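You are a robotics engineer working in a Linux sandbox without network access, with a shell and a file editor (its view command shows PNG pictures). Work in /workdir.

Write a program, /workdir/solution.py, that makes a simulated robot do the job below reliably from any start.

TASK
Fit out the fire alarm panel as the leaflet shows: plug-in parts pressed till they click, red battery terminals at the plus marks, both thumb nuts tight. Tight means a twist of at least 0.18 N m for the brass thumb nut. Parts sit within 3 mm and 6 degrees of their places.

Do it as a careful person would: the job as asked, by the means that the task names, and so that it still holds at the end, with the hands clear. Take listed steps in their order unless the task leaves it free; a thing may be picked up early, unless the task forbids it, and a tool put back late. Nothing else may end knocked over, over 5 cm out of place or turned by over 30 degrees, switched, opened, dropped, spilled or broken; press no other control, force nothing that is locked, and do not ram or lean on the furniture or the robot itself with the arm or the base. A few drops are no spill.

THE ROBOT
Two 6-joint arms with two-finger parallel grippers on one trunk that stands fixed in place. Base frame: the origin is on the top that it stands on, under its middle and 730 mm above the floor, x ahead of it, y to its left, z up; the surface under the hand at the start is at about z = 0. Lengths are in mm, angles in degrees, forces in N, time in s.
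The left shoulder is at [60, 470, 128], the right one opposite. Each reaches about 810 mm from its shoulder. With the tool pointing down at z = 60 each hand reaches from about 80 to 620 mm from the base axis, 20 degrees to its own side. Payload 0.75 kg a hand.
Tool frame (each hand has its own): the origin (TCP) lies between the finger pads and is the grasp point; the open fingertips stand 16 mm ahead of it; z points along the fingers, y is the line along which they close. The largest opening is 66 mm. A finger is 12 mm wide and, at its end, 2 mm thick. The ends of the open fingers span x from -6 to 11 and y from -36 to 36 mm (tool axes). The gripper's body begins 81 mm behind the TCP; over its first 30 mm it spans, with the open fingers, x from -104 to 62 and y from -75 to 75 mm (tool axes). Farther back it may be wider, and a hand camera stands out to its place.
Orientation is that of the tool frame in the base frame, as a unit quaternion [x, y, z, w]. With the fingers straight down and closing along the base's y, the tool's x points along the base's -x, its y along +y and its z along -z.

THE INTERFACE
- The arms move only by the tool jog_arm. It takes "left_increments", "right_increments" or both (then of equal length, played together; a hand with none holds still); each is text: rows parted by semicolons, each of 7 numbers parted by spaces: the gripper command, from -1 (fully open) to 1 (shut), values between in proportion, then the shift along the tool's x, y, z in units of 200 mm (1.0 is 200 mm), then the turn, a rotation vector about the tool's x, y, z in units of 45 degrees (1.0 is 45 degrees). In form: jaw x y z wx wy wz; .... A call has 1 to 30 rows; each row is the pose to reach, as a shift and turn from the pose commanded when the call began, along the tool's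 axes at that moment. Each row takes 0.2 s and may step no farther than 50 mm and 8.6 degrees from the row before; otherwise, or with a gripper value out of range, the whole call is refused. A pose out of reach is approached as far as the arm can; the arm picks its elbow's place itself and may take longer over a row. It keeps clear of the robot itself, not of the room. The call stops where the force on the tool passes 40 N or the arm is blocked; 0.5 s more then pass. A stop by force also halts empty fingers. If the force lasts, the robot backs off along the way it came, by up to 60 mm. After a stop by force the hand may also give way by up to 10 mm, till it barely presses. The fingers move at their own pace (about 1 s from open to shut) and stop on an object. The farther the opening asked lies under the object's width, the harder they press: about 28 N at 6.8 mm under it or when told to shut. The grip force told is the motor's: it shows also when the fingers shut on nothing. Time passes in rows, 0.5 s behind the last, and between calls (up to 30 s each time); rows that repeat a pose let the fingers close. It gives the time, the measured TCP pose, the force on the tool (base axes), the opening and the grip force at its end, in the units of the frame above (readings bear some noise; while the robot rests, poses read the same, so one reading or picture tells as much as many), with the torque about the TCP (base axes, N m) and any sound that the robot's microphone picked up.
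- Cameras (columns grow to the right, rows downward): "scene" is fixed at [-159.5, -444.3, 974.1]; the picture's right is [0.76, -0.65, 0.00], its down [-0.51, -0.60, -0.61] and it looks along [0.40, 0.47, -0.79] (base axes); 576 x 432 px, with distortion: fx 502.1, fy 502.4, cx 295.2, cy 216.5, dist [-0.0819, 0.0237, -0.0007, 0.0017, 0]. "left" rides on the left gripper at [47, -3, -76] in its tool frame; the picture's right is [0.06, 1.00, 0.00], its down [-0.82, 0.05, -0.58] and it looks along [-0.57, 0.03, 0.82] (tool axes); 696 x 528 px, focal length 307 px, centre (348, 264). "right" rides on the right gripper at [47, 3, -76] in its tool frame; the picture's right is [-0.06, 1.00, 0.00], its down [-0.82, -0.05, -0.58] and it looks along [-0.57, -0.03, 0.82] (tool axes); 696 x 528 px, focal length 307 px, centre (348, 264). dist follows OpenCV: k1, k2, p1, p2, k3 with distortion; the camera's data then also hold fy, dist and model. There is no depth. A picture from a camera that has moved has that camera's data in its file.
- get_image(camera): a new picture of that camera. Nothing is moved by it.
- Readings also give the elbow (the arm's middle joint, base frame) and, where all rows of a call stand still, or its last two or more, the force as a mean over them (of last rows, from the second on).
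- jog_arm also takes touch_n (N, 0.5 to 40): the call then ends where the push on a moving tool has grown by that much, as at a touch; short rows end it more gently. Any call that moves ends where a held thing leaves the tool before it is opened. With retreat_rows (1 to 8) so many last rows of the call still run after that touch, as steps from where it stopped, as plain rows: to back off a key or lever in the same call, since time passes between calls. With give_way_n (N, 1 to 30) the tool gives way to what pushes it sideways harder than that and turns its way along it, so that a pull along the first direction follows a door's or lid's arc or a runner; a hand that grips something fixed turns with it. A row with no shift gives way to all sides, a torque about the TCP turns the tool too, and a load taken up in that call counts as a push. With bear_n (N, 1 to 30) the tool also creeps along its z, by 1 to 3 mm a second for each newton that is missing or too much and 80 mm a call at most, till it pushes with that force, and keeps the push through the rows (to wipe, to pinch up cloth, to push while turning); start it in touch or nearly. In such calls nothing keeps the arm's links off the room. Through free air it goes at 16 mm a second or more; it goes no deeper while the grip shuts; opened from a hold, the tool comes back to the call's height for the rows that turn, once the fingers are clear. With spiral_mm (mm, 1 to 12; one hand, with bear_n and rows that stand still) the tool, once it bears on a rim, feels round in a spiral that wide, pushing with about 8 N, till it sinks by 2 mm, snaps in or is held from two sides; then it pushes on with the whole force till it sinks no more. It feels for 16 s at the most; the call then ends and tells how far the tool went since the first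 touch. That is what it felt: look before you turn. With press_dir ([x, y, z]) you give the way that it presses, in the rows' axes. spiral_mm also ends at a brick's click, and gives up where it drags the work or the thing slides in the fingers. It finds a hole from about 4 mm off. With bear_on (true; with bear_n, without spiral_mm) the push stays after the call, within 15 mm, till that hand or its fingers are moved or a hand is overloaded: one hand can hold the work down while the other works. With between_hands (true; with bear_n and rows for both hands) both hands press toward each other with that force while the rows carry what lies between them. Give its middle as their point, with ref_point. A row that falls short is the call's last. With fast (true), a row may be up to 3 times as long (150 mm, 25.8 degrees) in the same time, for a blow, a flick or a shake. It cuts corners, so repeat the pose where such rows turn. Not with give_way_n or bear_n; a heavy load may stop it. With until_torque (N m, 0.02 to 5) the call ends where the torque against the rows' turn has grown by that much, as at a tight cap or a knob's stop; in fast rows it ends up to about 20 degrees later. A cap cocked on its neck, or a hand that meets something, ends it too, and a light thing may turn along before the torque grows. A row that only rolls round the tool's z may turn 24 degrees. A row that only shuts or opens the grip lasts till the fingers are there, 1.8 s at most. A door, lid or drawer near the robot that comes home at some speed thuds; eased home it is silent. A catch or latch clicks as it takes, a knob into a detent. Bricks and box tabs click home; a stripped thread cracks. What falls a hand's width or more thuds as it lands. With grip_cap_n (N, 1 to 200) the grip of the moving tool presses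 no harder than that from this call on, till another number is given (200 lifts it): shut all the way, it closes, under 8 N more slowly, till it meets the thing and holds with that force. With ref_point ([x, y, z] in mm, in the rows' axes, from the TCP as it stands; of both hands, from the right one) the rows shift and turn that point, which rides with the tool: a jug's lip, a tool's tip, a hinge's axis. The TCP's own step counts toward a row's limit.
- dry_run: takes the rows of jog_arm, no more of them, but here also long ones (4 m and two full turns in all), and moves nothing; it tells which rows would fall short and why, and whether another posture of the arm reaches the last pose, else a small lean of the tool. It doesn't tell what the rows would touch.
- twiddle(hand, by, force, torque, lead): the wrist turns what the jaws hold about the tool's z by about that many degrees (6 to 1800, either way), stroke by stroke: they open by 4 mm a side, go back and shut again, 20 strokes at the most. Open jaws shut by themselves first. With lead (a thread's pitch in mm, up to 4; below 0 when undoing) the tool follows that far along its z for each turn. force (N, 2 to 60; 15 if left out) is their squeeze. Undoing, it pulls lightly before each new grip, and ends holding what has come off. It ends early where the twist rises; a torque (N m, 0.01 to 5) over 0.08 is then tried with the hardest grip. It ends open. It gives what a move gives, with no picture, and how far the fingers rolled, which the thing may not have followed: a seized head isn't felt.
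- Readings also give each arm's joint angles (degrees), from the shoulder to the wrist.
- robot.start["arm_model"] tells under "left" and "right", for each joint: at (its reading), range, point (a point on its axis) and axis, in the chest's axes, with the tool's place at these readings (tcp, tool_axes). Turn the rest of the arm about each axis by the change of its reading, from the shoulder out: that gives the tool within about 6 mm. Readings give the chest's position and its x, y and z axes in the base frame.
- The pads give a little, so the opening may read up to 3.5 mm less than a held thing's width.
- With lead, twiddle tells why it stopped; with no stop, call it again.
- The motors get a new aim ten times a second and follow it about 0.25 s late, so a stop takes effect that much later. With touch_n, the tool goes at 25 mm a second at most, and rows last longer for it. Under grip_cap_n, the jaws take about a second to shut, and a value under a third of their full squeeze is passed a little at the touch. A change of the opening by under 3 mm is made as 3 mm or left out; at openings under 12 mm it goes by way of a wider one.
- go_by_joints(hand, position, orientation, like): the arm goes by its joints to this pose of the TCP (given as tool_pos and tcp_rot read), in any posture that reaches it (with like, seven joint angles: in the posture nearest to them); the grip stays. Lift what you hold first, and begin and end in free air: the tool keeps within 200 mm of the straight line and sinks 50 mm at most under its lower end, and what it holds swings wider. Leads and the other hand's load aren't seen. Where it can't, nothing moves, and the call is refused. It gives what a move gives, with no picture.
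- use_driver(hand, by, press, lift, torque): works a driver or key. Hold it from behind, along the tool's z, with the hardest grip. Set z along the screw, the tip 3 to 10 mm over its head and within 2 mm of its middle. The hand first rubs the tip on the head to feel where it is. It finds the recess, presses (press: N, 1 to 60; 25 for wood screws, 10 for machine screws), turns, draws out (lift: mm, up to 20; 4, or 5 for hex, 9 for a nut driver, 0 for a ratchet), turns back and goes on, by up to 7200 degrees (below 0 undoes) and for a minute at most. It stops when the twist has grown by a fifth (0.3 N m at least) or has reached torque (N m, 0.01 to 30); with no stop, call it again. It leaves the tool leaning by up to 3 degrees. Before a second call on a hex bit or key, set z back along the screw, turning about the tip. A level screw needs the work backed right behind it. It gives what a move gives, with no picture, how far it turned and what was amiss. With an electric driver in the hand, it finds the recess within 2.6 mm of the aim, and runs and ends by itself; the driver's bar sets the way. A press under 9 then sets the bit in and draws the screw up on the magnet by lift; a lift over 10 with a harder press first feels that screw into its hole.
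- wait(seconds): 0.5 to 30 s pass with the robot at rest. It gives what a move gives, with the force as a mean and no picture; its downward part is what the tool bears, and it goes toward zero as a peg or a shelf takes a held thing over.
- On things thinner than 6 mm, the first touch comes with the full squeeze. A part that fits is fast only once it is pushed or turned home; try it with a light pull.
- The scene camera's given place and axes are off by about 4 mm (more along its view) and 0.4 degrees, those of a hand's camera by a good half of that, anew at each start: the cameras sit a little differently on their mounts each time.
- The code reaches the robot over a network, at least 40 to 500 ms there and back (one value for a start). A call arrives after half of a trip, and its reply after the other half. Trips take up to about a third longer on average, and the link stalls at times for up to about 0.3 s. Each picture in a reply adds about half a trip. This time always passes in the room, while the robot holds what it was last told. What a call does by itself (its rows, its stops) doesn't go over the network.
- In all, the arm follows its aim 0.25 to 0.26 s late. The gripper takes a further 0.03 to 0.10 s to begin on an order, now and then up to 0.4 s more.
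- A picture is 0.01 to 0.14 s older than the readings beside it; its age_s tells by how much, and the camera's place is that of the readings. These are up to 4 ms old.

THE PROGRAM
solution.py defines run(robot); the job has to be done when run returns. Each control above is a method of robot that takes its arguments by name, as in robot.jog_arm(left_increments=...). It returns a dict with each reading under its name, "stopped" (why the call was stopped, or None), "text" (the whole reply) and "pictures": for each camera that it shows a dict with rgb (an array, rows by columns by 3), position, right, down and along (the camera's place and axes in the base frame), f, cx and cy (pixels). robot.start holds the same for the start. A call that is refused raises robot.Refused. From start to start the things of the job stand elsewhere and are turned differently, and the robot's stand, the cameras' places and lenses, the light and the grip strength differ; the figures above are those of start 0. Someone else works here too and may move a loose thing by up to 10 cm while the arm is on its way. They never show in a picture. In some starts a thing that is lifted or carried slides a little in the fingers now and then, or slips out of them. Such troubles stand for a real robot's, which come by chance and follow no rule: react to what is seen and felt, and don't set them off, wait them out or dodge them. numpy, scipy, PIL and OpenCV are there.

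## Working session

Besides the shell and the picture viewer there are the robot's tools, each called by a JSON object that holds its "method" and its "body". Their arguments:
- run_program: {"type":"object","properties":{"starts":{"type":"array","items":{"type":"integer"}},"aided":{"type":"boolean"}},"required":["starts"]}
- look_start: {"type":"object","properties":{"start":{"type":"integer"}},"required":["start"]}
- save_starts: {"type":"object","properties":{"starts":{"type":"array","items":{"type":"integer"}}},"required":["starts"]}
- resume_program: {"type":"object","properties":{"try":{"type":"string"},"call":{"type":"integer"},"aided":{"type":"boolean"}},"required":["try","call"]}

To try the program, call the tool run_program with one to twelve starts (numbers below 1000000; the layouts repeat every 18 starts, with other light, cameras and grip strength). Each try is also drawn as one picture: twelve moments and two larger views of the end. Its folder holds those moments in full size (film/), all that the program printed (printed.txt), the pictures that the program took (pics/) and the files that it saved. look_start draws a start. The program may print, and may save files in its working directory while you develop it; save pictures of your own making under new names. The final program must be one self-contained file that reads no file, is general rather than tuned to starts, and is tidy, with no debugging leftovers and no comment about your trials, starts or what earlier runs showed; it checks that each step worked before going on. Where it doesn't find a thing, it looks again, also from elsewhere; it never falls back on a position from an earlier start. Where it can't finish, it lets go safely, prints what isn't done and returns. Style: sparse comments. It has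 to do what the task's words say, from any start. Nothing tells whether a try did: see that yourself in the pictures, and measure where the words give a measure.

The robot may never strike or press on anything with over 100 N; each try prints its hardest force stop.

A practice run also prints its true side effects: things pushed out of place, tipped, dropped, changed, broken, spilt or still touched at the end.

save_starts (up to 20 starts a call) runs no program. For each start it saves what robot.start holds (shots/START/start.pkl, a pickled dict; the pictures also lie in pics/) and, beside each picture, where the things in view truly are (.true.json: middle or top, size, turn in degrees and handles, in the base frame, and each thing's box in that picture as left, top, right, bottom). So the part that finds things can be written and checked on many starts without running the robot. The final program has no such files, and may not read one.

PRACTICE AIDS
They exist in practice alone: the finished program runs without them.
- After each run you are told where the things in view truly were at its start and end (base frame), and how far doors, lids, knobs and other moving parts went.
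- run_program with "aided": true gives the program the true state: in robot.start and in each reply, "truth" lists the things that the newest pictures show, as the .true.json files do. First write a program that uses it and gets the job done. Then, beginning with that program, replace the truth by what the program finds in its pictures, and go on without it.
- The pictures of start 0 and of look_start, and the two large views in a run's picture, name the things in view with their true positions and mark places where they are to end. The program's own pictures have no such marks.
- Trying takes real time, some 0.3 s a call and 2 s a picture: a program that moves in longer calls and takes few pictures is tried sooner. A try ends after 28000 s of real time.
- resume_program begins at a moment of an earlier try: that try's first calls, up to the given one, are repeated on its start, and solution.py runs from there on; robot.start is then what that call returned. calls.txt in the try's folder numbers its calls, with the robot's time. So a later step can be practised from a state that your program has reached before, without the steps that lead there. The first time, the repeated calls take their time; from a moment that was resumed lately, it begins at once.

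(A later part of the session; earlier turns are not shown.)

{"method": "run_program", "body": {"starts": [1854,1855,1856,1857,1858,1859,1860,1861,1862,1863,1864,1865]}}

```text
start 1854: the program ran to its end; ended at 1688 s after 774 calls; force stops 1, the hardest at 51 N; side effects: none; picture: runs/021_start1854/film.png
truly, at the start (base frame, mm): standby battery middle [426.0, -213.0, 29.0], turned -86.0 degrees; standby battery middle [438.0, -320.0, 29.0], turned 113.0 degrees; red clamp bar middle [335.0, -273.0, 5.0], turned -78.0 degrees; red zone module middle [250.0, 251.0, 9.0], turned -86.0 degrees; green terminal plug middle [123.0, 151.0, 8.0], turned -147.0 degrees; yellow zone module middle [202.0, 421.0, 9.0], turned 10.0 degrees; green terminal plug middle [225.0, 95.0, 8.0], turned 14.0 degrees; green zone module middle [424.0, 292.0, 9.0], turned 109.0 degrees; green terminal plug middle [182.0, 168.0, 8.0], turned 94.0 degrees; blue zone module middle [361.0, 490.0, 9.0], turned 147.0 degrees; green terminal plug middle [201.0, 49.0, 8.0], turned -13.0 degrees; purple fuse middle [553.0, 421.0, 6.0], turned 35.0 degrees; orange fuse middle [492.0, 272.0, 6.0], turned -148.0 degrees; brown fuse middle [333.0, 308.0, 6.0], turned 118.0 degrees; white relay middle [288.0, 320.0, 11.0], turned 90.0 degrees; white relay middle [582.0, 315.0, 11.0], turned -14.0 degrees
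truly, at the end (base frame, mm): standby battery middle [389.0, -30.0, 33.0], turned -90.0 degrees; standby battery middle [391.0, -74.0, 33.0], turned -90.0 degrees; red clamp bar middle [391.0, -52.0, 63.0], turned -90.0 degrees; red zone module middle [445.0, 182.0, 30.0], turned -90.0 degrees; green terminal plug middle [388.0, 182.0, 21.0], turned -90.0 degrees; yellow zone module middle [445.0, 142.0, 30.0], turned -90.0 degrees; green terminal plug middle [388.0, 62.0, 21.0], turned -90.0 degrees; green zone module middle [445.0, 102.0, 30.0], turned 90.0 degrees; green terminal plug middle [388.0, 142.0, 21.0], turned 90.0 degrees; blue zone module middle [445.0, 62.0, 30.0], turned -90.0 degrees; green terminal plug middle [388.0, 102.0, 21.0], turned -90.0 degrees; purple fuse middle [332.0, 180.0, 26.0], turned -90.0 degrees; orange fuse middle [332.0, 152.0, 26.0], turned 90.0 degrees; brown fuse middle [332.0, 124.0, 26.0], turned 91.0 degrees; white relay middle [332.0, 37.0, 28.0], turned 90.0 degrees; white relay middle [332.0, 78.0, 28.0], turned 90.0 degrees
Trying again because the relay is not where it was.
Trying again because the relay is not where it was.
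Trying again because the hand does not get to the fuse cover.
Taking a new grip because the right arm was stopped in row 5 (right hand): the held thing left the tool; the commanded pose is now the measured one.
Taking a new grip because the right arm was stopped in row 3 (right hand): the force on the tool passed its limit at 51 N (the readings are from after the stop); the commanded pose is now the measured one.
Stopped because the thumb nut does not go down its stud. Not done: tighten the thumb nuts.
time 1688

start 1855: the program ran to its end; ended at 1792 s after 809 calls; force stops 1, the hardest at 52 N; side effects: none; picture: runs/021_start1855/film.png
truly, at the start (base frame, mm): standby battery middle [441.0, -256.0, 29.0], turned 136.0 degrees; standby battery middle [270.0, -269.0, 29.0], turned 30.0 degrees; red clamp bar middle [355.0, -316.0, 5.0], turned 99.0 degrees; red zone module middle [506.0, 342.0, 9.0], turned 133.0 degrees; green terminal plug middle [258.0, 201.0, 8.0], turned -83.0 degrees; yellow zone module middle [438.0, 247.0, 9.0], turned -121.0 degrees; green terminal plug middle [251.0, 75.0, 8.0], turned -121.0 degrees; green zone module middle [179.0, 335.0, 9.0], turned -172.0 degrees; green terminal plug middle [160.0, 11.0, 8.0], turned -175.0 degrees; blue zone module middle [186.0, 181.0, 9.0], turned -57.0 degrees; green terminal plug middle [209.0, -56.0, 8.0], turned 30.0 degrees; purple fuse middle [122.0, 262.0, 6.0], turned 135.0 degrees; orange fuse middle [275.0, 334.0, 6.0], turned 114.0 degrees; brown fuse middle [259.0, 397.0, 6.0], turned 9.0 degrees; white relay middle [533.0, 270.0, 11.0], turned 35.0 degrees; white relay middle [322.0, 227.0, 11.0], turned -36.0 degrees
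truly, at the end (base frame, mm): standby battery middle [389.0, -80.0, 33.0], turned -89.0 degrees; standby battery middle [389.0, -126.0, 32.0], turned -90.0 degrees; red clamp bar middle [391.0, -102.0, 61.0], turned 90.0 degrees; red zone module middle [445.0, 132.0, 30.0], turned 90.0 degrees; green terminal plug middle [388.0, 52.0, 21.0], turned -90.0 degrees; yellow zone module middle [445.0, 92.0, 30.0], turned 90.0 degrees; green terminal plug middle [388.0, 12.0, 21.0], turned 90.0 degrees; green zone module middle [445.0, 52.0, 30.0], turned -90.0 degrees; green terminal plug middle [388.0, 132.0, 21.0], turned 90.0 degrees; blue zone module middle [445.0, 12.0, 30.0], turned 90.0 degrees; green terminal plug middle [388.0, 92.0, 21.0], turned -90.0 degrees; purple fuse middle [332.0, 130.0, 26.0], turned 90.0 degrees; orange fuse middle [332.0, 102.0, 26.0], turned 90.0 degrees; brown fuse middle [332.0, 74.0, 26.0], turned -90.0 degrees; white relay middle [332.0, 28.0, 28.0], turned 90.0 degrees; white relay middle [332.0, -13.0, 28.0], turned 90.0 degrees
Trying again because the left arm was stopped in row 3 (left hand): the force on the tool passed its limit at 52 N (the readings are from after the stop); the commanded pose is now the measured one.
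Trying again because there is no room for the fingers at the purple fuse.
Thumb nut tightened with 0.28 N m.
Thumb nut tightened with 0.32 N m.
Thumb nut tightened with 0.31 N m.
The panel is fitted out.
time 1792

start 1856: the program ran to its end; ended at 1933 s after 849 calls; force stops 0; side effects: none; picture: runs/021_start1856/film.png
truly, at the start (base frame, mm): standby battery middle [448.0, -240.0, 29.0], turned -176.0 degrees; standby battery middle [545.0, -307.0, 29.0], turned 49.0 degrees; red clamp bar middle [378.0, -338.0, 5.0], turned 85.0 degrees; red zone module middle [158.0, 26.0, 9.0], turned -82.0 degrees; green terminal plug middle [242.0, 144.0, 11.0], turned -105.0 degrees; yellow zone module middle [222.0, 207.0, 9.0], turned -112.0 degrees; green terminal plug middle [223.0, 50.0, 8.0], turned 140.0 degrees; green zone module middle [498.0, 363.0, 9.0], turned 0.0 degrees; green terminal plug middle [212.0, -35.0, 8.0], turned 175.0 degrees; blue zone module middle [240.0, 388.0, 9.0], turned -36.0 degrees; green terminal plug middle [230.0, -84.0, 8.0], turned 120.0 degrees; purple fuse middle [331.0, 259.0, 6.0], turned 69.0 degrees; orange fuse middle [416.0, 256.0, 6.0], turned -173.0 degrees; brown fuse middle [384.0, 363.0, 6.0], turned -105.0 degrees; white relay middle [480.0, 281.0, 11.0], turned 85.0 degrees; white relay middle [183.0, 311.0, 11.0], turned 94.0 degrees
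truly, at the end (base frame, mm): standby battery middle [390.0, -79.0, 33.0], turned -90.0 degrees; standby battery middle [390.0, -125.0, 32.0], turned -89.0 degrees; red clamp bar middle [389.0, -103.0, 61.0], turned 90.0 degrees; red zone module middle [445.0, 132.0, 30.0], turned 90.0 degrees; green terminal plug middle [388.0, 12.0, 21.0], turned -90.0 degrees; yellow zone module middle [445.0, 92.0, 30.0], turned -90.0 degrees; green terminal plug middle [388.0, 52.0, 21.0], turned 90.0 degrees; green zone module middle [445.0, 52.0, 30.0], turned 90.0 degrees; green terminal plug middle [388.0, 92.0, 21.0], turned 90.0 degrees; blue zone module middle [445.0, 12.0, 30.0], turned 90.0 degrees; green terminal plug middle [388.0, 132.0, 21.0], turned 90.0 degrees; purple fuse middle [332.0, 130.0, 26.0], turned 90.0 degrees; orange fuse middle [332.0, 102.0, 26.0], turned -90.0 degrees; brown fuse middle [332.0, 74.0, 26.0], turned 90.0 degrees; white relay middle [332.0, -13.0, 28.0], turned 90.0 degrees; white relay middle [332.0, 28.0, 28.0], turned 91.0 degrees
Thumb nut tightened with 0.28 N m.
Thumb nut tightened with 0.30 N m.
Thumb nut tightened with 0.30 N m.
Thumb nut tightened with 0.29 N m.
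Thumb nut tightened with 0.31 N m.
The panel is fitted out.
time 1933

start 1857: the program ran to its end; ended at 1803 s after 910 calls; force stops 0; side effects: none; picture: runs/021_start1857/film.png
truly, at the start (base frame, mm): standby battery middle [406.0, -231.0, 29.0], turned -134.0 degrees; standby battery middle [536.0, -284.0, 29.0], turned -154.0 degrees; red clamp bar middle [214.0, -263.0, 5.0], turned -86.0 degrees; red zone module middle [399.0, 232.0, 9.0], turned -146.0 degrees; green terminal plug middle [129.0, 190.0, 8.0], turned -15.0 degrees; yellow zone module middle [484.0, 273.0, 9.0], turned -149.0 degrees; green terminal plug middle [219.0, 29.0, 8.0], turned 145.0 degrees; green zone module middle [397.0, 449.0, 9.0], turned 161.0 degrees; green terminal plug middle [263.0, 31.0, 8.0], turned -146.0 degrees; blue zone module middle [211.0, 232.0, 9.0], turned -65.0 degrees; green terminal plug middle [203.0, -79.0, 8.0], turned -95.0 degrees; purple fuse middle [574.0, 344.0, 6.0], turned 37.0 degrees; orange fuse middle [462.0, 347.0, 6.0], turned 132.0 degrees; brown fuse middle [296.0, 363.0, 6.0], turned -61.0 degrees; white relay middle [318.0, 293.0, 11.0], turned -165.0 degrees; white relay middle [205.0, 315.0, 11.0], turned -84.0 degrees
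truly, at the end (base frame, mm): standby battery middle [391.0, -79.0, 33.0], turned -90.0 degrees; standby battery middle [391.0, -125.0, 32.0], turned -90.0 degrees; red clamp bar middle [391.0, -102.0, 61.0], turned -90.0 degrees; red zone module middle [445.0, 132.0, 30.0], turned 90.0 degrees; green terminal plug middle [388.0, 132.0, 21.0], turned -90.0 degrees; yellow zone module middle [445.0, 92.0, 30.0], turned 90.0 degrees; green terminal plug middle [388.0, 12.0, 21.0], turned -90.0 degrees; green zone module middle [445.0, 52.0, 30.0], turned -90.0 degrees; green terminal plug middle [388.0, 52.0, 21.0], turned -90.0 degrees; blue zone module middle [445.0, 12.0, 30.0], turned -90.0 degrees; green terminal plug middle [388.0, 92.0, 21.0], turned -90.0 degrees; purple fuse middle [332.0, 130.0, 26.0], turned 90.0 degrees; orange fuse middle [332.0, 102.0, 26.0], turned 90.0 degrees; brown fuse middle [332.0, 74.0, 26.0], turned -90.0 degrees; white relay middle [332.0, -13.0, 28.0], turned -90.0 degrees; white relay middle [332.0, 28.0, 28.0], turned -90.0 degrees
Trying again because the terminal plug is not where it was.
Trying again because the left arm was stopped in row 8 (left hand): the held thing left the tool; the commanded pose is now the measured one.
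Thumb nut tightened with 0.27 N m.
Thumb nut tightened with 0.28 N m.
Thumb nut tightened with 0.28 N m.
The panel is fitted out.
time 1803

start 1858: the program ran to its end; ended at 1891 s after 837 calls; force stops 0; side effects: none; picture: runs/021_start1858/film.png
truly, at the start (base frame, mm): standby battery middle [418.0, -212.0, 29.0], turned -60.0 degrees; standby battery middle [405.0, -281.0, 29.0], turned -84.0 degrees; red clamp bar middle [321.0, -277.0, 5.0], turned -89.0 degrees; red zone module middle [330.0, 350.0, 9.0], turned -140.0 degrees; green terminal plug middle [129.0, 42.0, 8.0], turned 6.0 degrees; yellow zone module middle [213.0, 441.0, 9.0], turned 135.0 degrees; green terminal plug middle [79.0, 45.0, 8.0], turned 95.0 degrees; green zone module middle [230.0, 218.0, 9.0], turned 121.0 degrees; green terminal plug middle [233.0, 150.0, 8.0], turned -164.0 degrees; blue zone module middle [426.0, 339.0, 9.0], turned -3.0 degrees; green terminal plug middle [153.0, -32.0, 8.0], turned 3.0 degrees; purple fuse middle [329.0, 272.0, 6.0], turned -29.0 degrees; orange fuse middle [257.0, 316.0, 6.0], turned -127.0 degrees; brown fuse middle [490.0, 384.0, 6.0], turned 141.0 degrees; white relay middle [454.0, 249.0, 11.0], turned 111.0 degrees; white relay middle [250.0, -22.0, 11.0], turned -128.0 degrees
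truly, at the end (base frame, mm): standby battery middle [390.0, -80.0, 33.0], turned -90.0 degrees; standby battery middle [391.0, -124.0, 32.0], turned -90.0 degrees; red clamp bar middle [391.0, -102.0, 61.0], turned -90.0 degrees; red zone module middle [445.0, 132.0, 30.0], turned -90.0 degrees; green terminal plug middle [388.0, 92.0, 21.0], turned -90.0 degrees; yellow zone module middle [445.0, 92.0, 30.0], turned -90.0 degrees; green terminal plug middle [388.0, 132.0, 21.0], turned -90.0 degrees; green zone module middle [445.0, 52.0, 30.0], turned 89.0 degrees; green terminal plug middle [388.0, 12.0, 21.0], turned 90.0 degrees; blue zone module middle [445.0, 12.0, 30.0], turned 90.0 degrees; green terminal plug middle [388.0, 52.0, 21.0], turned -90.0 degrees; purple fuse middle [332.0, 130.0, 26.0], turned 90.0 degrees; orange fuse middle [332.0, 102.0, 26.0], turned -90.0 degrees; brown fuse middle [332.0, 74.0, 26.0], turned 90.0 degrees; white relay middle [332.0, 28.0, 28.0], turned 90.0 degrees; white relay middle [332.0, -13.0, 28.0], turned -90.0 degrees
Thumb nut tightened with 0.27 N m.
Thumb nut tightened with 0.27 N m.
Thumb nut tightened with 0.29 N m.
The panel is fitted out.
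time 1891

start 1859: the program ran to its end; ended at 1721 s after 839 calls; force stops 0; side effects: none; picture: runs/021_start1859/film.png
truly, at the start (base frame, mm): standby battery middle [393.0, -219.0, 29.0], turned -88.0 degrees; standby battery middle [373.0, -315.0, 29.0], turned 141.0 degrees; red clamp bar middle [562.0, -330.0, 5.0], turned 8.0 degrees; red zone module middle [185.0, 348.0, 9.0], turned -83.0 degrees; green terminal plug middle [259.0, 132.0, 8.0], turned -9.0 degrees; yellow zone module middle [409.0, 258.0, 9.0], turned 172.0 degrees; green terminal plug middle [210.0, 104.0, 8.0], turned -8.0 degrees; green zone module middle [294.0, 255.0, 9.0], turned -93.0 degrees; green terminal plug middle [245.0, -122.0, 8.0], turned -14.0 degrees; blue zone module middle [98.0, 94.0, 9.0], turned 99.0 degrees; green terminal plug middle [173.0, -4.0, 8.0], turned 140.0 degrees; purple fuse middle [381.0, 384.0, 6.0], turned 37.0 degrees; orange fuse middle [103.0, 252.0, 6.0], turned 107.0 degrees; brown fuse middle [517.0, 258.0, 6.0], turned -146.0 degrees; white relay middle [457.0, 333.0, 11.0], turned -103.0 degrees; white relay middle [513.0, -74.0, 11.0], turned 98.0 degrees
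truly, at the end (base frame, mm): standby battery middle [390.0, -80.0, 33.0], turned -90.0 degrees; standby battery middle [389.0, -125.0, 32.0], turned -90.0 degrees; red clamp bar middle [390.0, -102.0, 61.0], turned 89.0 degrees; red zone module middle [445.0, 132.0, 30.0], turned -90.0 degrees; green terminal plug middle [388.0, 12.0, 21.0], turned 90.0 degrees; yellow zone module middle [445.0, 92.0, 30.0], turned 90.0 degrees; green terminal plug middle [388.0, 92.0, 21.0], turned -90.0 degrees; green zone module middle [445.0, 52.0, 30.0], turned -90.0 degrees; green terminal plug middle [388.0, 52.0, 21.0], turned 90.0 degrees; blue zone module middle [445.0, 12.0, 30.0], turned 90.0 degrees; green terminal plug middle [388.0, 132.0, 21.0], turned -90.0 degrees; purple fuse middle [332.0, 130.0, 26.0], turned 90.0 degrees; orange fuse middle [332.0, 102.0, 26.0], turned 90.0 degrees; brown fuse middle [332.0, 74.0, 26.0], turned 90.0 degrees; white relay middle [332.0, 28.0, 28.0], turned -90.0 degrees; white relay middle [332.0, -13.0, 28.0], turned -90.0 degrees
Trying again because the terminal plug is not where it was.
Thumb nut tightened with 0.29 N m.
Thumb nut tightened with 0.27 N m.
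Thumb nut tightened with 0.31 N m.
The panel is fitted out.
time 1721

start 1860: the program ran to its end; ended at 2214 s after 898 calls; force stops 0; side effects: none; picture: runs/021_start1860/film.png
truly, at the start (base frame, mm): standby battery middle [371.0, -93.0, 29.0], turned -78.0 degrees; standby battery middle [357.0, -200.0, 29.0], turned 146.0 degrees; red clamp bar middle [97.0, -137.0, 5.0], turned -54.0 degrees; red zone module middle [440.0, 443.0, 9.0], turned 146.0 degrees; green terminal plug middle [83.0, 136.0, 8.0], turned -95.0 degrees; yellow zone module middle [330.0, 413.0, 9.0], turned -147.0 degrees; green terminal plug middle [205.0, 243.0, 8.0], turned 50.0 degrees; green zone module middle [490.0, 455.0, 9.0], turned -177.0 degrees; green terminal plug middle [175.0, 43.0, 8.0], turned -44.0 degrees; blue zone module middle [57.0, 312.0, 9.0], turned -18.0 degrees; green terminal plug middle [137.0, 93.0, 8.0], turned 165.0 degrees; purple fuse middle [243.0, 519.0, 6.0], turned -106.0 degrees; orange fuse middle [248.0, 382.0, 6.0], turned -177.0 degrees; brown fuse middle [155.0, 359.0, 6.0], turned 41.0 degrees; white relay middle [306.0, 570.0, 11.0], turned 113.0 degrees; white relay middle [254.0, 439.0, 11.0], turned 134.0 degrees
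truly, at the end (base frame, mm): standby battery middle [341.0, 70.0, 33.0], turned -90.0 degrees; standby battery middle [341.0, 25.0, 32.0], turned -90.0 degrees; red clamp bar middle [339.0, 47.0, 61.0], turned -90.0 degrees; red zone module middle [395.0, 282.0, 30.0], turned 90.0 degrees; green terminal plug middle [338.0, 242.0, 21.0], turned -90.0 degrees; yellow zone module middle [395.0, 242.0, 30.0], turned 90.0 degrees; green terminal plug middle [338.0, 162.0, 21.0], turned 90.0 degrees; green zone module middle [395.0, 202.0, 30.0], turned -90.0 degrees; green terminal plug middle [338.0, 282.0, 21.0], turned 90.0 degrees; blue zone module middle [395.0, 162.0, 30.0], turned 90.0 degrees; green terminal plug middle [338.0, 202.0, 21.0], turned 90.0 degrees; purple fuse middle [282.0, 280.0, 26.0], turned 90.0 degrees; orange fuse middle [282.0, 252.0, 26.0], turned -90.0 degrees; brown fuse middle [282.0, 224.0, 26.0], turned -90.0 degrees; white relay middle [282.0, 178.0, 28.0], turned -90.0 degrees; white relay middle [282.0, 137.0, 28.0], turned -89.0 degrees
Trying again because the hand does not get to the brown fuse.
Trying again because the hand does not get to the brown fuse.
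Thumb nut tightened with 0.27 N m.
Thumb nut tightened with 0.38 N m.
Thumb nut tightened with 0.28 N m.
The panel is fitted out.
time 2213

start 1861: the program ran to its end; ended at 2166 s after 926 calls; force stops 0; side effects: none; picture: runs/021_start1861/film.png
truly, at the start (base frame, mm): standby battery middle [345.0, -257.0, 29.0], turned -174.0 degrees; standby battery middle [508.0, -326.0, 29.0], turned -92.0 degrees; red clamp bar middle [278.0, -286.0, 5.0], turned -103.0 degrees; red zone module middle [380.0, 278.0, 9.0], turned 69.0 degrees; green terminal plug middle [182.0, 60.0, 8.0], turned -103.0 degrees; yellow zone module middle [533.0, 244.0, 9.0], turned -166.0 degrees; green terminal plug middle [256.0, 91.0, 8.0], turned 8.0 degrees; green zone module middle [397.0, 409.0, 9.0], turned 171.0 degrees; green terminal plug middle [175.0, -54.0, 8.0], turned -88.0 degrees; blue zone module middle [183.0, 221.0, 9.0], turned 37.0 degrees; green terminal plug middle [276.0, -55.0, 11.0], turned -92.0 degrees; purple fuse middle [313.0, 193.0, 6.0], turned 6.0 degrees; orange fuse middle [118.0, 153.0, 6.0], turned 65.0 degrees; brown fuse middle [525.0, 362.0, 6.0], turned 141.0 degrees; white relay middle [126.0, 101.0, 11.0], turned 7.0 degrees; white relay middle [186.0, 112.0, 11.0], turned -77.0 degrees
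truly, at the end (base frame, mm): standby battery middle [389.0, -80.0, 33.0], turned -90.0 degrees; standby battery middle [390.0, -125.0, 32.0], turned -90.0 degrees; red clamp bar middle [391.0, -103.0, 61.0], turned -90.0 degrees; red zone module middle [445.0, 132.0, 30.0], turned 90.0 degrees; green terminal plug middle [388.0, 92.0, 21.0], turned -90.0 degrees; yellow zone module middle [445.0, 92.0, 30.0], turned 90.0 degrees; green terminal plug middle [388.0, 52.0, 21.0], turned -90.0 degrees; green zone module middle [445.0, 52.0, 30.0], turned 90.0 degrees; green terminal plug middle [388.0, 132.0, 21.0], turned -90.0 degrees; blue zone module middle [445.0, 12.0, 30.0], turned 90.0 degrees; green terminal plug middle [388.0, 12.0, 21.0], turned -90.0 degrees; purple fuse middle [332.0, 130.0, 26.0], turned 90.0 degrees; orange fuse middle [332.0, 102.0, 26.0], turned 91.0 degrees; brown fuse middle [332.0, 74.0, 26.0], turned 90.0 degrees; white relay middle [332.0, 28.0, 28.0], turned 90.0 degrees; white relay middle [332.0, -13.0, 28.0], turned -90.0 degrees
Trying again because the left arm was stopped in row 6 (left hand): the arm was blocked; the commanded pose is now the measured one.
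Thumb nut tightened with 0.28 N m.
Thumb nut tightened with 0.31 N m.
Thumb nut tightened with 0.30 N m.
The panel is fitted out.
time 2166

start 1862: the program ran to its end; ended at 2327 s after 883 calls; force stops 0; side effects: none; picture: runs/021_start1862/film.png
truly, at the start (base frame, mm): standby battery middle [412.0, -268.0, 29.0], turned 26.0 degrees; standby battery middle [306.0, -355.0, 29.0], turned 6.0 degrees; red clamp bar middle [112.0, -175.0, 5.0], turned 67.0 degrees; red zone module middle [398.0, 316.0, 9.0], turned 105.0 degrees; green terminal plug middle [203.0, 128.0, 8.0], turned -2.0 degrees; yellow zone module middle [443.0, 226.0, 9.0], turned 88.0 degrees; green terminal plug middle [216.0, 42.0, 8.0], turned -94.0 degrees; green zone module middle [558.0, 288.0, 9.0], turned -171.0 degrees; green terminal plug middle [161.0, 107.0, 8.0], turned -107.0 degrees; blue zone module middle [231.0, 191.0, 9.0], turned -7.0 degrees; green terminal plug middle [152.0, -57.0, 8.0], turned -164.0 degrees; purple fuse middle [232.0, -55.0, 6.0], turned 43.0 degrees; orange fuse middle [351.0, 431.0, 6.0], turned -106.0 degrees; brown fuse middle [204.0, 366.0, 6.0], turned -102.0 degrees; white relay middle [483.0, 315.0, 11.0], turned -123.0 degrees; white relay middle [205.0, 310.0, 11.0], turned 3.0 degrees
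truly, at the end (base frame, mm): standby battery middle [390.0, -80.0, 33.0], turned -90.0 degrees; standby battery middle [390.0, -125.0, 32.0], turned -90.0 degrees; red clamp bar middle [390.0, -102.0, 61.0], turned 90.0 degrees; red zone module middle [445.0, 132.0, 30.0], turned 90.0 degrees; green terminal plug middle [388.0, 52.0, 21.0], turned -90.0 degrees; yellow zone module middle [445.0, 92.0, 30.0], turned 90.0 degrees; green terminal plug middle [388.0, 12.0, 21.0], turned -90.0 degrees; green zone module middle [445.0, 52.0, 30.0], turned 90.0 degrees; green terminal plug middle [388.0, 92.0, 21.0], turned -90.0 degrees; blue zone module middle [445.0, 12.0, 30.0], turned 90.0 degrees; green terminal plug middle [388.0, 132.0, 21.0], turned -90.0 degrees; purple fuse middle [332.0, 130.0, 26.0], turned 90.0 degrees; orange fuse middle [332.0, 102.0, 26.0], turned -90.0 degrees; brown fuse middle [332.0, 74.0, 26.0], turned -89.0 degrees; white relay middle [332.0, 28.0, 28.0], turned -90.0 degrees; white relay middle [332.0, -13.0, 28.0], turned 90.0 degrees
Trying again because the orange fuse is not where it was.
Trying again because the thumb nut is not where it was.
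Thumb nut tightened with 0.26 N m.
Thumb nut tightened with 0.31 N m.
Thumb nut tightened with 0.30 N m.
The panel is fitted out.
time 2326

start 1863: the program ran to its end; ended at 2134 s after 836 calls; force stops 0; side effects: none; picture: runs/021_start1863/film.png
truly, at the start (base frame, mm): standby battery middle [305.0, -285.0, 29.0], turned -176.0 degrees; standby battery middle [469.0, -235.0, 29.0], turned -30.0 degrees; red clamp bar middle [196.0, -290.0, 5.0], turned -25.0 degrees; red zone module middle [262.0, 354.0, 9.0], turned -41.0 degrees; green terminal plug middle [227.0, 95.0, 8.0], turned -128.0 degrees; yellow zone module middle [617.0, 412.0, 9.0], turned 136.0 degrees; green terminal plug middle [258.0, -16.0, 8.0], turned -131.0 degrees; green zone module middle [258.0, 210.0, 9.0], turned -103.0 degrees; green terminal plug middle [228.0, -89.0, 8.0], turned -171.0 degrees; blue zone module middle [62.0, 204.0, 9.0], turned -138.0 degrees; green terminal plug middle [176.0, 37.0, 8.0], turned 26.0 degrees; purple fuse middle [436.0, 196.0, 6.0], turned 93.0 degrees; orange fuse middle [473.0, 451.0, 6.0], turned -90.0 degrees; brown fuse middle [152.0, 82.0, 6.0], turned 14.0 degrees; white relay middle [112.0, 131.0, 11.0], turned -93.0 degrees; white relay middle [450.0, 248.0, 11.0], turned -142.0 degrees
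truly, at the end (base frame, mm): standby battery middle [390.0, -125.0, 32.0], turned -90.0 degrees; standby battery middle [391.0, -80.0, 33.0], turned -90.0 degrees; red clamp bar middle [390.0, -102.0, 61.0], turned 90.0 degrees; red zone module middle [445.0, 132.0, 30.0], turned -90.0 degrees; green terminal plug middle [388.0, 52.0, 21.0], turned 91.0 degrees; yellow zone module middle [445.0, 92.0, 30.0], turned -90.0 degrees; green terminal plug middle [388.0, 12.0, 21.0], turned -90.0 degrees; green zone module middle [445.0, 52.0, 30.0], turned 90.0 degrees; green terminal plug middle [388.0, 132.0, 21.0], turned 90.0 degrees; blue zone module middle [445.0, 12.0, 30.0], turned 90.0 degrees; green terminal plug middle [388.0, 92.0, 21.0], turned 90.0 degrees; purple fuse middle [332.0, 130.0, 26.0], turned 90.0 degrees; orange fuse middle [332.0, 102.0, 26.0], turned -90.0 degrees; brown fuse middle [332.0, 74.0, 26.0], turned 90.0 degrees; white relay middle [332.0, -13.0, 28.0], turned 90.0 degrees; white relay middle [332.0, 28.0, 28.0], turned 90.0 degrees
Trying again because the orange fuse has left the fingers.
Still freeing the hand, because the left arm was stopped in row 1 (left hand): the held thing left the tool; the commanded pose is now the measured one.
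Trying again because the left arm was stopped in row 8 (left hand): the held thing left the tool; the commanded pose is now the measured one.
Trying again because the yellow zone module is not where it was.
Trying again because the right arm was stopped in row 17 (right hand): the held thing left the tool; the commanded pose is now the measured one.
Thumb nut tightened with 0.32 N m.
Thumb nut tightened with 0.28 N m.
Thumb nut tightened with 0.32 N m.
The panel is fitted out.
time 2134

start 1864: the program ran to its end; ended at 1831 s after 852 calls; force stops 0; side effects: none; picture: runs/021_start1864/film.png
truly, at the start (base frame, mm): standby battery middle [392.0, -234.0, 29.0], turned -133.0 degrees; standby battery middle [372.0, -346.0, 29.0], turned -32.0 degrees; red clamp bar middle [276.0, -305.0, 5.0], turned 59.0 degrees; red zone module middle [553.0, 209.0, 9.0], turned -34.0 degrees; green terminal plug middle [261.0, 191.0, 8.0], turned 156.0 degrees; yellow zone module middle [240.0, 248.0, 9.0], turned -173.0 degrees; green terminal plug middle [258.0, 75.0, 8.0], turned 58.0 degrees; green zone module middle [153.0, 322.0, 9.0], turned -52.0 degrees; green terminal plug middle [248.0, -89.0, 8.0], turned 98.0 degrees; blue zone module middle [442.0, 408.0, 9.0], turned 99.0 degrees; green terminal plug middle [226.0, -13.0, 8.0], turned -34.0 degrees; purple fuse middle [349.0, 316.0, 6.0], turned 140.0 degrees; orange fuse middle [490.0, 272.0, 6.0], turned 175.0 degrees; brown fuse middle [144.0, 167.0, 6.0], turned 163.0 degrees; white relay middle [97.0, 85.0, 11.0], turned -175.0 degrees; white relay middle [393.0, 251.0, 11.0], turned 89.0 degrees
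truly, at the end (base frame, mm): standby battery middle [391.0, -79.0, 33.0], turned -90.0 degrees; standby battery middle [390.0, -124.0, 32.0], turned -90.0 degrees; red clamp bar middle [391.0, -103.0, 61.0], turned 90.0 degrees; red zone module middle [445.0, 132.0, 30.0], turned -90.0 degrees; green terminal plug middle [388.0, 92.0, 21.0], turned 90.0 degrees; yellow zone module middle [445.0, 92.0, 30.0], turned -90.0 degrees; green terminal plug middle [388.0, 52.0, 21.0], turned -90.0 degrees; green zone module middle [445.0, 52.0, 30.0], turned 90.0 degrees; green terminal plug middle [388.0, 132.0, 21.0], turned 90.0 degrees; blue zone module middle [445.0, 12.0, 30.0], turned -90.0 degrees; green terminal plug middle [388.0, 12.0, 21.0], turned -90.0 degrees; purple fuse middle [332.0, 130.0, 26.0], turned 90.0 degrees; orange fuse middle [332.0, 102.0, 26.0], turned 91.0 degrees; brown fuse middle [332.0, 74.0, 26.0], turned 91.0 degrees; white relay middle [332.0, -13.0, 28.0], turned -90.0 degrees; white relay middle [332.0, 28.0, 28.0], turned 91.0 degrees
Trying again because the left arm was stopped in row 8 (left hand): the held thing left the tool; the commanded pose is now the measured one.
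Trying again because the green zone module is not where it was.
Thumb nut tightened with 0.27 N m.
Thumb nut tightened with 0.27 N m.
Thumb nut tightened with 0.28 N m.
The panel is fitted out.
time 1831

start 1865: the program ran to its end; ended at 1835 s after 808 calls; force stops 0; side effects: none; picture: runs/021_start1865/film.png
truly, at the start (base frame, mm): standby battery middle [364.0, -213.0, 29.0], turned -86.0 degrees; standby battery middle [486.0, -274.0, 29.0], turned -123.0 degrees; red clamp bar middle [218.0, -252.0, 5.0], turned -2.0 degrees; red zone module middle [438.0, 290.0, 9.0], turned 19.0 degrees; green terminal plug middle [140.0, 129.0, 8.0], turned 49.0 degrees; yellow zone module middle [241.0, 199.0, 9.0], turned -83.0 degrees; green terminal plug middle [219.0, 77.0, 8.0], turned 87.0 degrees; green zone module middle [344.0, 453.0, 9.0], turned -164.0 degrees; green terminal plug middle [253.0, -21.0, 8.0], turned -141.0 degrees; blue zone module middle [324.0, 217.0, 9.0], turned -102.0 degrees; green terminal plug middle [132.0, -60.0, 8.0], turned 102.0 degrees; purple fuse middle [176.0, 78.0, 6.0], turned 100.0 degrees; orange fuse middle [462.0, 215.0, 6.0], turned 65.0 degrees; brown fuse middle [257.0, 263.0, 6.0], turned -88.0 degrees; white relay middle [586.0, 342.0, 11.0], turned 60.0 degrees; white relay middle [342.0, 339.0, 11.0], turned 105.0 degrees
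truly, at the end (base frame, mm): standby battery middle [391.0, -80.0, 33.0], turned -90.0 degrees; standby battery middle [390.0, -125.0, 32.0], turned -90.0 degrees; red clamp bar middle [391.0, -101.0, 61.0], turned 90.0 degrees; red zone module middle [445.0, 132.0, 30.0], turned 90.0 degrees; green terminal plug middle [388.0, 92.0, 21.0], turned -89.0 degrees; yellow zone module middle [445.0, 92.0, 30.0], turned -90.0 degrees; green terminal plug middle [388.0, 52.0, 21.0], turned 90.0 degrees; green zone module middle [445.0, 52.0, 30.0], turned -90.0 degrees; green terminal plug middle [388.0, 12.0, 21.0], turned -90.0 degrees; blue zone module middle [445.0, 12.0, 30.0], turned 90.0 degrees; green terminal plug middle [388.0, 132.0, 21.0], turned -90.0 degrees; purple fuse middle [332.0, 130.0, 26.0], turned -90.0 degrees; orange fuse middle [332.0, 102.0, 26.0], turned 90.0 degrees; brown fuse middle [332.0, 74.0, 26.0], turned -90.0 degrees; white relay middle [332.0, 28.0, 28.0], turned 90.0 degrees; white relay middle [332.0, -13.0, 28.0], turned 91.0 degrees
Trying again because the relay is not where it was.
Trying again because the relay is not where it was.
No hand can take the relay as it seems to lie; looking again.
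No hand can take the relay as it seems to lie; looking again.
No hand can take the relay as it seems to lie; looking again.
No hand can take the relay as it seems to lie; looking again.
No hand can take the relay as it seems to lie; looking again.
No hand can take the relay as it seems to lie; looking again.
Trying again because the fuse cover is not where it was.
Thumb nut tightened with 0.27 N m.
Thumb nut tightened with 0.29 N m.
Thumb nut tightened with 0.27 N m.
The panel is fitted out.
time 1835
```

```bash
cd /workdir; L=runs/021_start1854/log.txt; n=$(grep -n "PLAN clamp bar" $L | tail -1 | cut -d: -f1); tail -n +$n $L | grep -v "settle\| way \|rolled back" | cut -c1-175
```

```text
1347/623 PLAN clamp bar right cost 0.2 18.0 32.0 [ -55.83 -323.51    4.85] (0, 0, 1) -> [   0.  -102.5   56.1] True [ 34.  10. 120.   3.  50. -67.] [ 51.  40.  59.   3.  82. -
1352/625    hover 107 0.89 [ 0.54  1.2  -0.7   0.23  0.04  0.26]
1356/626    at grip [-0.77 -0.09  0.73 -0.1   0.17 -0.34] [ 0.6 -0.1  1.3]
1357/627    gap 16.8 18.0
1358/629    in hand 108 0.96 [-0.38  0.21 -0.5   0.01  0.57  0.74] 0.96
1365/631    alike 109
1365/631    panel 109 right 0.65 618 1 doubt 0.8 tool [-0.96 -1.54 -0.56  0.29 -0.38 -0.01]
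1368/633    above [ 0.65  0.16 19.66 -0.03 -0.08  0.13] [0.6 0.3 1.2]
1371/634    bears [ 0.23  0.38 15.23  0.05 -0.08  0.16] [1.9 1.4 6. ] 
1376/635    TEXT ['the right tool went since the first touch: [-1.4, -2.6, -12.7]', 'stopped in row 3 (right hand): it sank and bears again, or is held from two sides; the com
1376/635    SPIRAL [-1.39 -1.07  2.43  4.17  0.17 -0.44] [-1.5 -1.9 -1.3] 
1377/636    press 7 [1.51 2.4  6.5 ]
1378/637    press 9 [-0.1 -0.9  7.1]
1379/639    in hand 110 0.65 [ 0.25 -0.02 -0.62  0.05  5.   -0.49] 0.72
1379/639    panel 110 right 0.68 626 1 doubt 0.7 tool [-0.31 -1.37 -0.31  0.78 -0.35 -0.03]
1379/639    SET clamp bar [-1.45 -1.13  1.17 -0.52  0.23 -0.05]
1384/642 PLAN thumb nut right cost 0.1 26.0 40.0 [-150.97  -80.55    9.  ] (0, 0, 1) -> [  0.  -50.   65.8] True [66. 31. 86.  3. 64.  3.] [  54.   53.   32.    3.   96. -126.
1389/644    hover 111 0.81 [ 0.74  0.75 -0.59 -0.11  0.02  0.17]
1392/645    at grip [-0.63  1.26 -0.25  0.27 -0.44  0.31] [ 0.6 -0.4  0.6]
1393/646    gap 24.2 26.0
1394/648    in hand 112 0.76 [ 0.08  0.16 -0.14  0.11  0.05 -0.07] 0.96
1402/650    in hand 113 0.69 [-0.11  0.01  0.28  0.03  0.45 -0.04] 0.89
1402/650    panel 113 right 0.75 981 1 doubt 0.8 tool [ 1.33 -0.05 -0.63  0.08  0.46  0.15]
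1406/652    above [-0.96 -0.28 10.88 -0.13  0.06  0.17] [3.91 5.39 6.9 ]
1408/653    bears [-0.83 -0.17 10.81  0.13 -0.15  0.15] [1.61 2.8  9.9 ] 
1425/654    TEXT ['the right tool went since the first touch: [0.0, -0.1, -0.8]']
1425/654    SPIRAL [-0.62 -0.12  9.89  0.63 -0.58 -1.66] [10.12 11.18  7.6 ] 
1432/656    STROKE 286.6 0.80 -0.005 [-1.06 -0.11 -5.85] 24.6 [ -6.53 -11.49   4.2 ] None
1435/658    pull 0.08582601244438592 [-1.  -0.3 -8.3]
1436/659    pull 0.1804219101425133 [ 0.4  0.8 -9. ]
1436/660    pull 0.049317645846031155 [ 1.2  1.5 -0.7]
1438/661    pull 0.25551549436187315 [ -2.2  -1.5 -13.5]
1448/666    regrip [-0.91 -0.44 -1.45] [-0.5   0.56  1.59] 25.0 [-0.  -1.2 -0.4] 0.024 9.3
1452/667    STROKE 325.5 1.70 0.034 [-1.11  0.13 -0.18] 25.0 [-2.71 -3.69 -8.2 ] None
1463/673    regrip [-1.09 -0.1   2.26] [-0.98  0.19 -1.33] 25.0 [-1.91 -2.3   1.2 ] 0.059 9.6
1466/674    STROKE 325.7 2.61 0.015 [-1.09  0.08 -0.74] 25.0 [-0.5 -1.7 -4.4] None
1479/681    regrip [-0.9  -1.21 -9.46] [ -2.37  -0.79 -11.48] 25.0 [ 0.3  0.3 -0.1] -0.008 10.7
1481/682    stopped: stopped in row 5 (right hand): the held thing left the tool; the commanded pose is now the measured one
1481/682 TROUBLE the right arm was stopped in row 5 (right hand): the held thing left the tool; the commanded pose is now the measured one
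1491/688    regrip [ 0.67 -0.35  1.87] [-0.62  0.45  5.03] 25.7 [-1.8 -1.9 -0.4] -0.005 9.5
1495/689    STROKE 325.8 3.51 0.046 [-0.67  1.55  2.21] 25.0 [-5.22 -8.69 -4.2 ] None
1502/692    stopped: stopped in row 3 (right hand): the force on the tool passed its limit at 51 N (the readings are from after the stop); the commanded pose is now the measur
1502/692 TROUBLE the right arm was stopped in row 3 (right hand): the force on the tool passed its limit at 51 N (the readings are from after the stop); the commanded pose is 
1513/700    regrip [-2.28  0.97 -3.05] [-0.55  0.46 -5.33] 25.0 [-1.8 -1.2 -0.3] 0.012 9.9
1516/701    STROKE 326.5 4.42 0.023 [-0.88  0.89 -5.82] 25.0 [-3.51 -3.19  0.5 ] None
1526/706    regrip [0.61 0.41 1.68] [-0.27  0.58 -0.62] 25.0 [-2.91 -4.19 -0.1 ] 0.002 9.6
1529/707    STROKE 317.2 5.30 0.025 [-1.12  0.54  0.12] 25.0 [1.5 0.5 3.7] None
1530/709    in hand 114 0.46 [ 2.68  1.5  -2.28  0.36  4.13 -0.04] 0.75
1530/709    panel 114 right 0.82 735 1 doubt 0.7 tool [-0.04  0.57 -0.32 -0.2   0.33  0.  ]
1530/709    NUTSEEN 3.5685411033621364 5.297993137316004
1540/713    regrip [-1.04  1.33 -1.18] [-1.36  0.02 -1.66] 25.7 [-1.41 -2.7  -0.1 ] 0.004 9.1
1546/714    STROKE 325.5 6.20 0.046 [-1.34 -0.66 -4.34] 25.0 [1.61 2.4  0.8 ] None
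1553/717    regrip [-1.42  0.07  0.51] [-0.69  0.23 -3.56] 25.4 [1.81 2.5  0.4 ] -0.005 10.4
1558/718    STROKE 238.6 6.86 0.042 [-1.49  0.22 -4.72] 25.0 [-2.31 -3.59 -3.3 ] None
1559/720    in hand 115 0.72 [-2.    0.67  2.34  0.08  0.99  0.05] 0.89
1559/720    panel 115 right 0.72 1039 1 doubt 0.7 tool [-1.1   0.41 -0.41 -0.37  0.02  0.06]
1559/720    NUTSEEN -1.129958078349162 6.864783980302354
1563/722 PLAN thumb nut right cost 0.0 26.0 40.0 [-197.23  -64.66    9.  ] (0, 0, 1) -> [   0.  -155.    65.8] True [72. 30. 86.  3. 64. 11.] [  47.   30.   74.    3.   77. -1
1569/724    hover 116 0.75 [ 0.39 -0.29 -0.55 -0.08 -0.06  1.05]
1571/725    at grip [-0.72  0.73 -0.25 -0.5   0.26  0.09] [0.3 0.5 1.2]
1572/726    gap 24.6 26.0
1574/728    in hand 117 0.65 [-0.31  0.14  0.27  0.   -0.23 -0.02] 0.94
1582/731    in hand 118 0.59 [-0.03  0.04  0.23 -0.15  0.4   0.02] 0.85
1582/731    panel 118 right 0.63 726 1 doubt 0.8 tool [ 0.08  0.91  0.64 -0.17 -0.18 -0.  ]
1586/733    above [-0.22  0.43 11.62  0.15 -0.33  0.26] [-0.1  0.3  1.4]
1589/734    bears [-1.37  0.48  5.93  0.27 -0.37  0.42] [0.7 0.1 3.7] 
1592/736    STROKE 61.6 0.17 -0.204 [-0.65 -0.98 -3.25] 24.2 [-1.5 -0.7  0.9] stopped in row 6 (right hand): the torque grew by the amount asked; the commanded pose is now the
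1594/738    pull 0.1620205351011066 [ -2.81  -2.59 -12.6 ]
1595/739    pull 0.09113385079049863 [ 1.3  1.8 -2.2]
1596/740    pull 0.1606211672385882 [ -0.5  -0.3 -11.4]
1597/741    pull 0.15251568594743503 [-0.1 -1.1 -9.3]
1603/744    regrip [-1.14 -0.19 -2.25] [-0.19 -0.27 -2.02] 25.0 [0.  0.6 3.2] 0.013 9.7
1604/745    STROKE 1.7 0.18 0.007 [-2.99 -1.95 -2.54] 25.4 [ 3.31  3.59 -0.4 ] stopped in row 2 (right hand): the torque grew by the amount asked; the commanded pose is now th
1610/750    regrip [ 0.69 -0.52 -0.11] [1.16 0.26 0.2 ] 25.0 [-0.8 -1.1 -0.9] 0.001 9.8
1612/751    STROKE 2.8 0.18 0.006 [ 0.37 -0.26  0.25] 25.0 [0.8 1.6 0.8] stopped in row 2 (right hand): the torque grew by the amount asked; the commanded pose is now the meas
1612/753    in hand 119 0.61 [ 0.06 -0.09 -5.11 -0.04  0.22 -0.06] 0.82
1612/753    panel 119 right 0.58 687 10 doubt 0.8 tool [ 0.16  0.91  0.27 -0.06  0.06  0.03]
1612/753    NUTSEEN 5.737825183024015 0.18364670003727854
1626/755    regrip [ 0.5  -0.69  0.02] [ 0.05 -0.32 -0.02] 25.0 [1.9 1.7 1.5] 0.014 10.1
1627/756    STROKE 3.0 0.19 0.028 [ 0.23 -0.25  0.05] 25.4 [-0.  -0.6  0.6] stopped in row 2 (right hand): the torque grew by the amount asked; the commanded pose is now the m
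1631/759    regrip [-0.36 -0.39  0.17] [ 0.36 -0.09  0.2 ] 25.0 [1.4 1.2 3.7] -0.005 10.1
1632/760    STROKE 2.7 0.20 -0.033 [-0.09 -0.4   0.22] 25.0 [1.1 0.4 1.1] stopped in row 2 (right hand): the torque grew by the amount asked; the commanded pose is now the mea
1632/762    in hand 120 0.60 [ 0.28 -0.11 -5.16 -0.11  0.86  0.03] 0.81
1632/762    panel 120 right 0.59 682 10 doubt 0.8 tool [ 0.22  0.82  0.24 -0.01  0.08 -0.03]
1632/762    NUTSEEN 5.761272910701777 0.19938179463577688
1648/764    regrip [-0.2  -0.52  0.06] [-0.24 -0.43  0.05] 25.0 [-0.3  0.6  0.5] -0.021 9.3
1649/765    STROKE 3.8 0.21 -0.053 [-0.9  -0.68 -0.03] 25.0 [1.1 1.9 1.7] stopped in row 2 (right hand): the torque grew by the amount asked; the commanded pose is now the mea
1653/768    regrip [-0.39 -1.91 -0.39] [-1.35 -1.01 -0.71] 25.0 [-1.5 -1.8 -0.3] -0.065 9.3
1654/769    STROKE 8.6 0.23 0.025 [-3.78 -1.94 -1.48] 25.0 [2.01 2.8  0.3 ] stopped in row 3 (right hand): the torque grew by the amount asked; the commanded pose is now the m
1655/771    in hand 121 0.57 [ 0.13 -0.05 -4.86  0.14  0.95 -0.13] 0.78
1655/771    panel 121 right 0.54 702 10 doubt 0.8 tool [ 0.34  0.59 -0.09  0.27 -0.01  0.03]
1655/771    NUTSEEN 5.118997723417706 0.23382723445616413
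```

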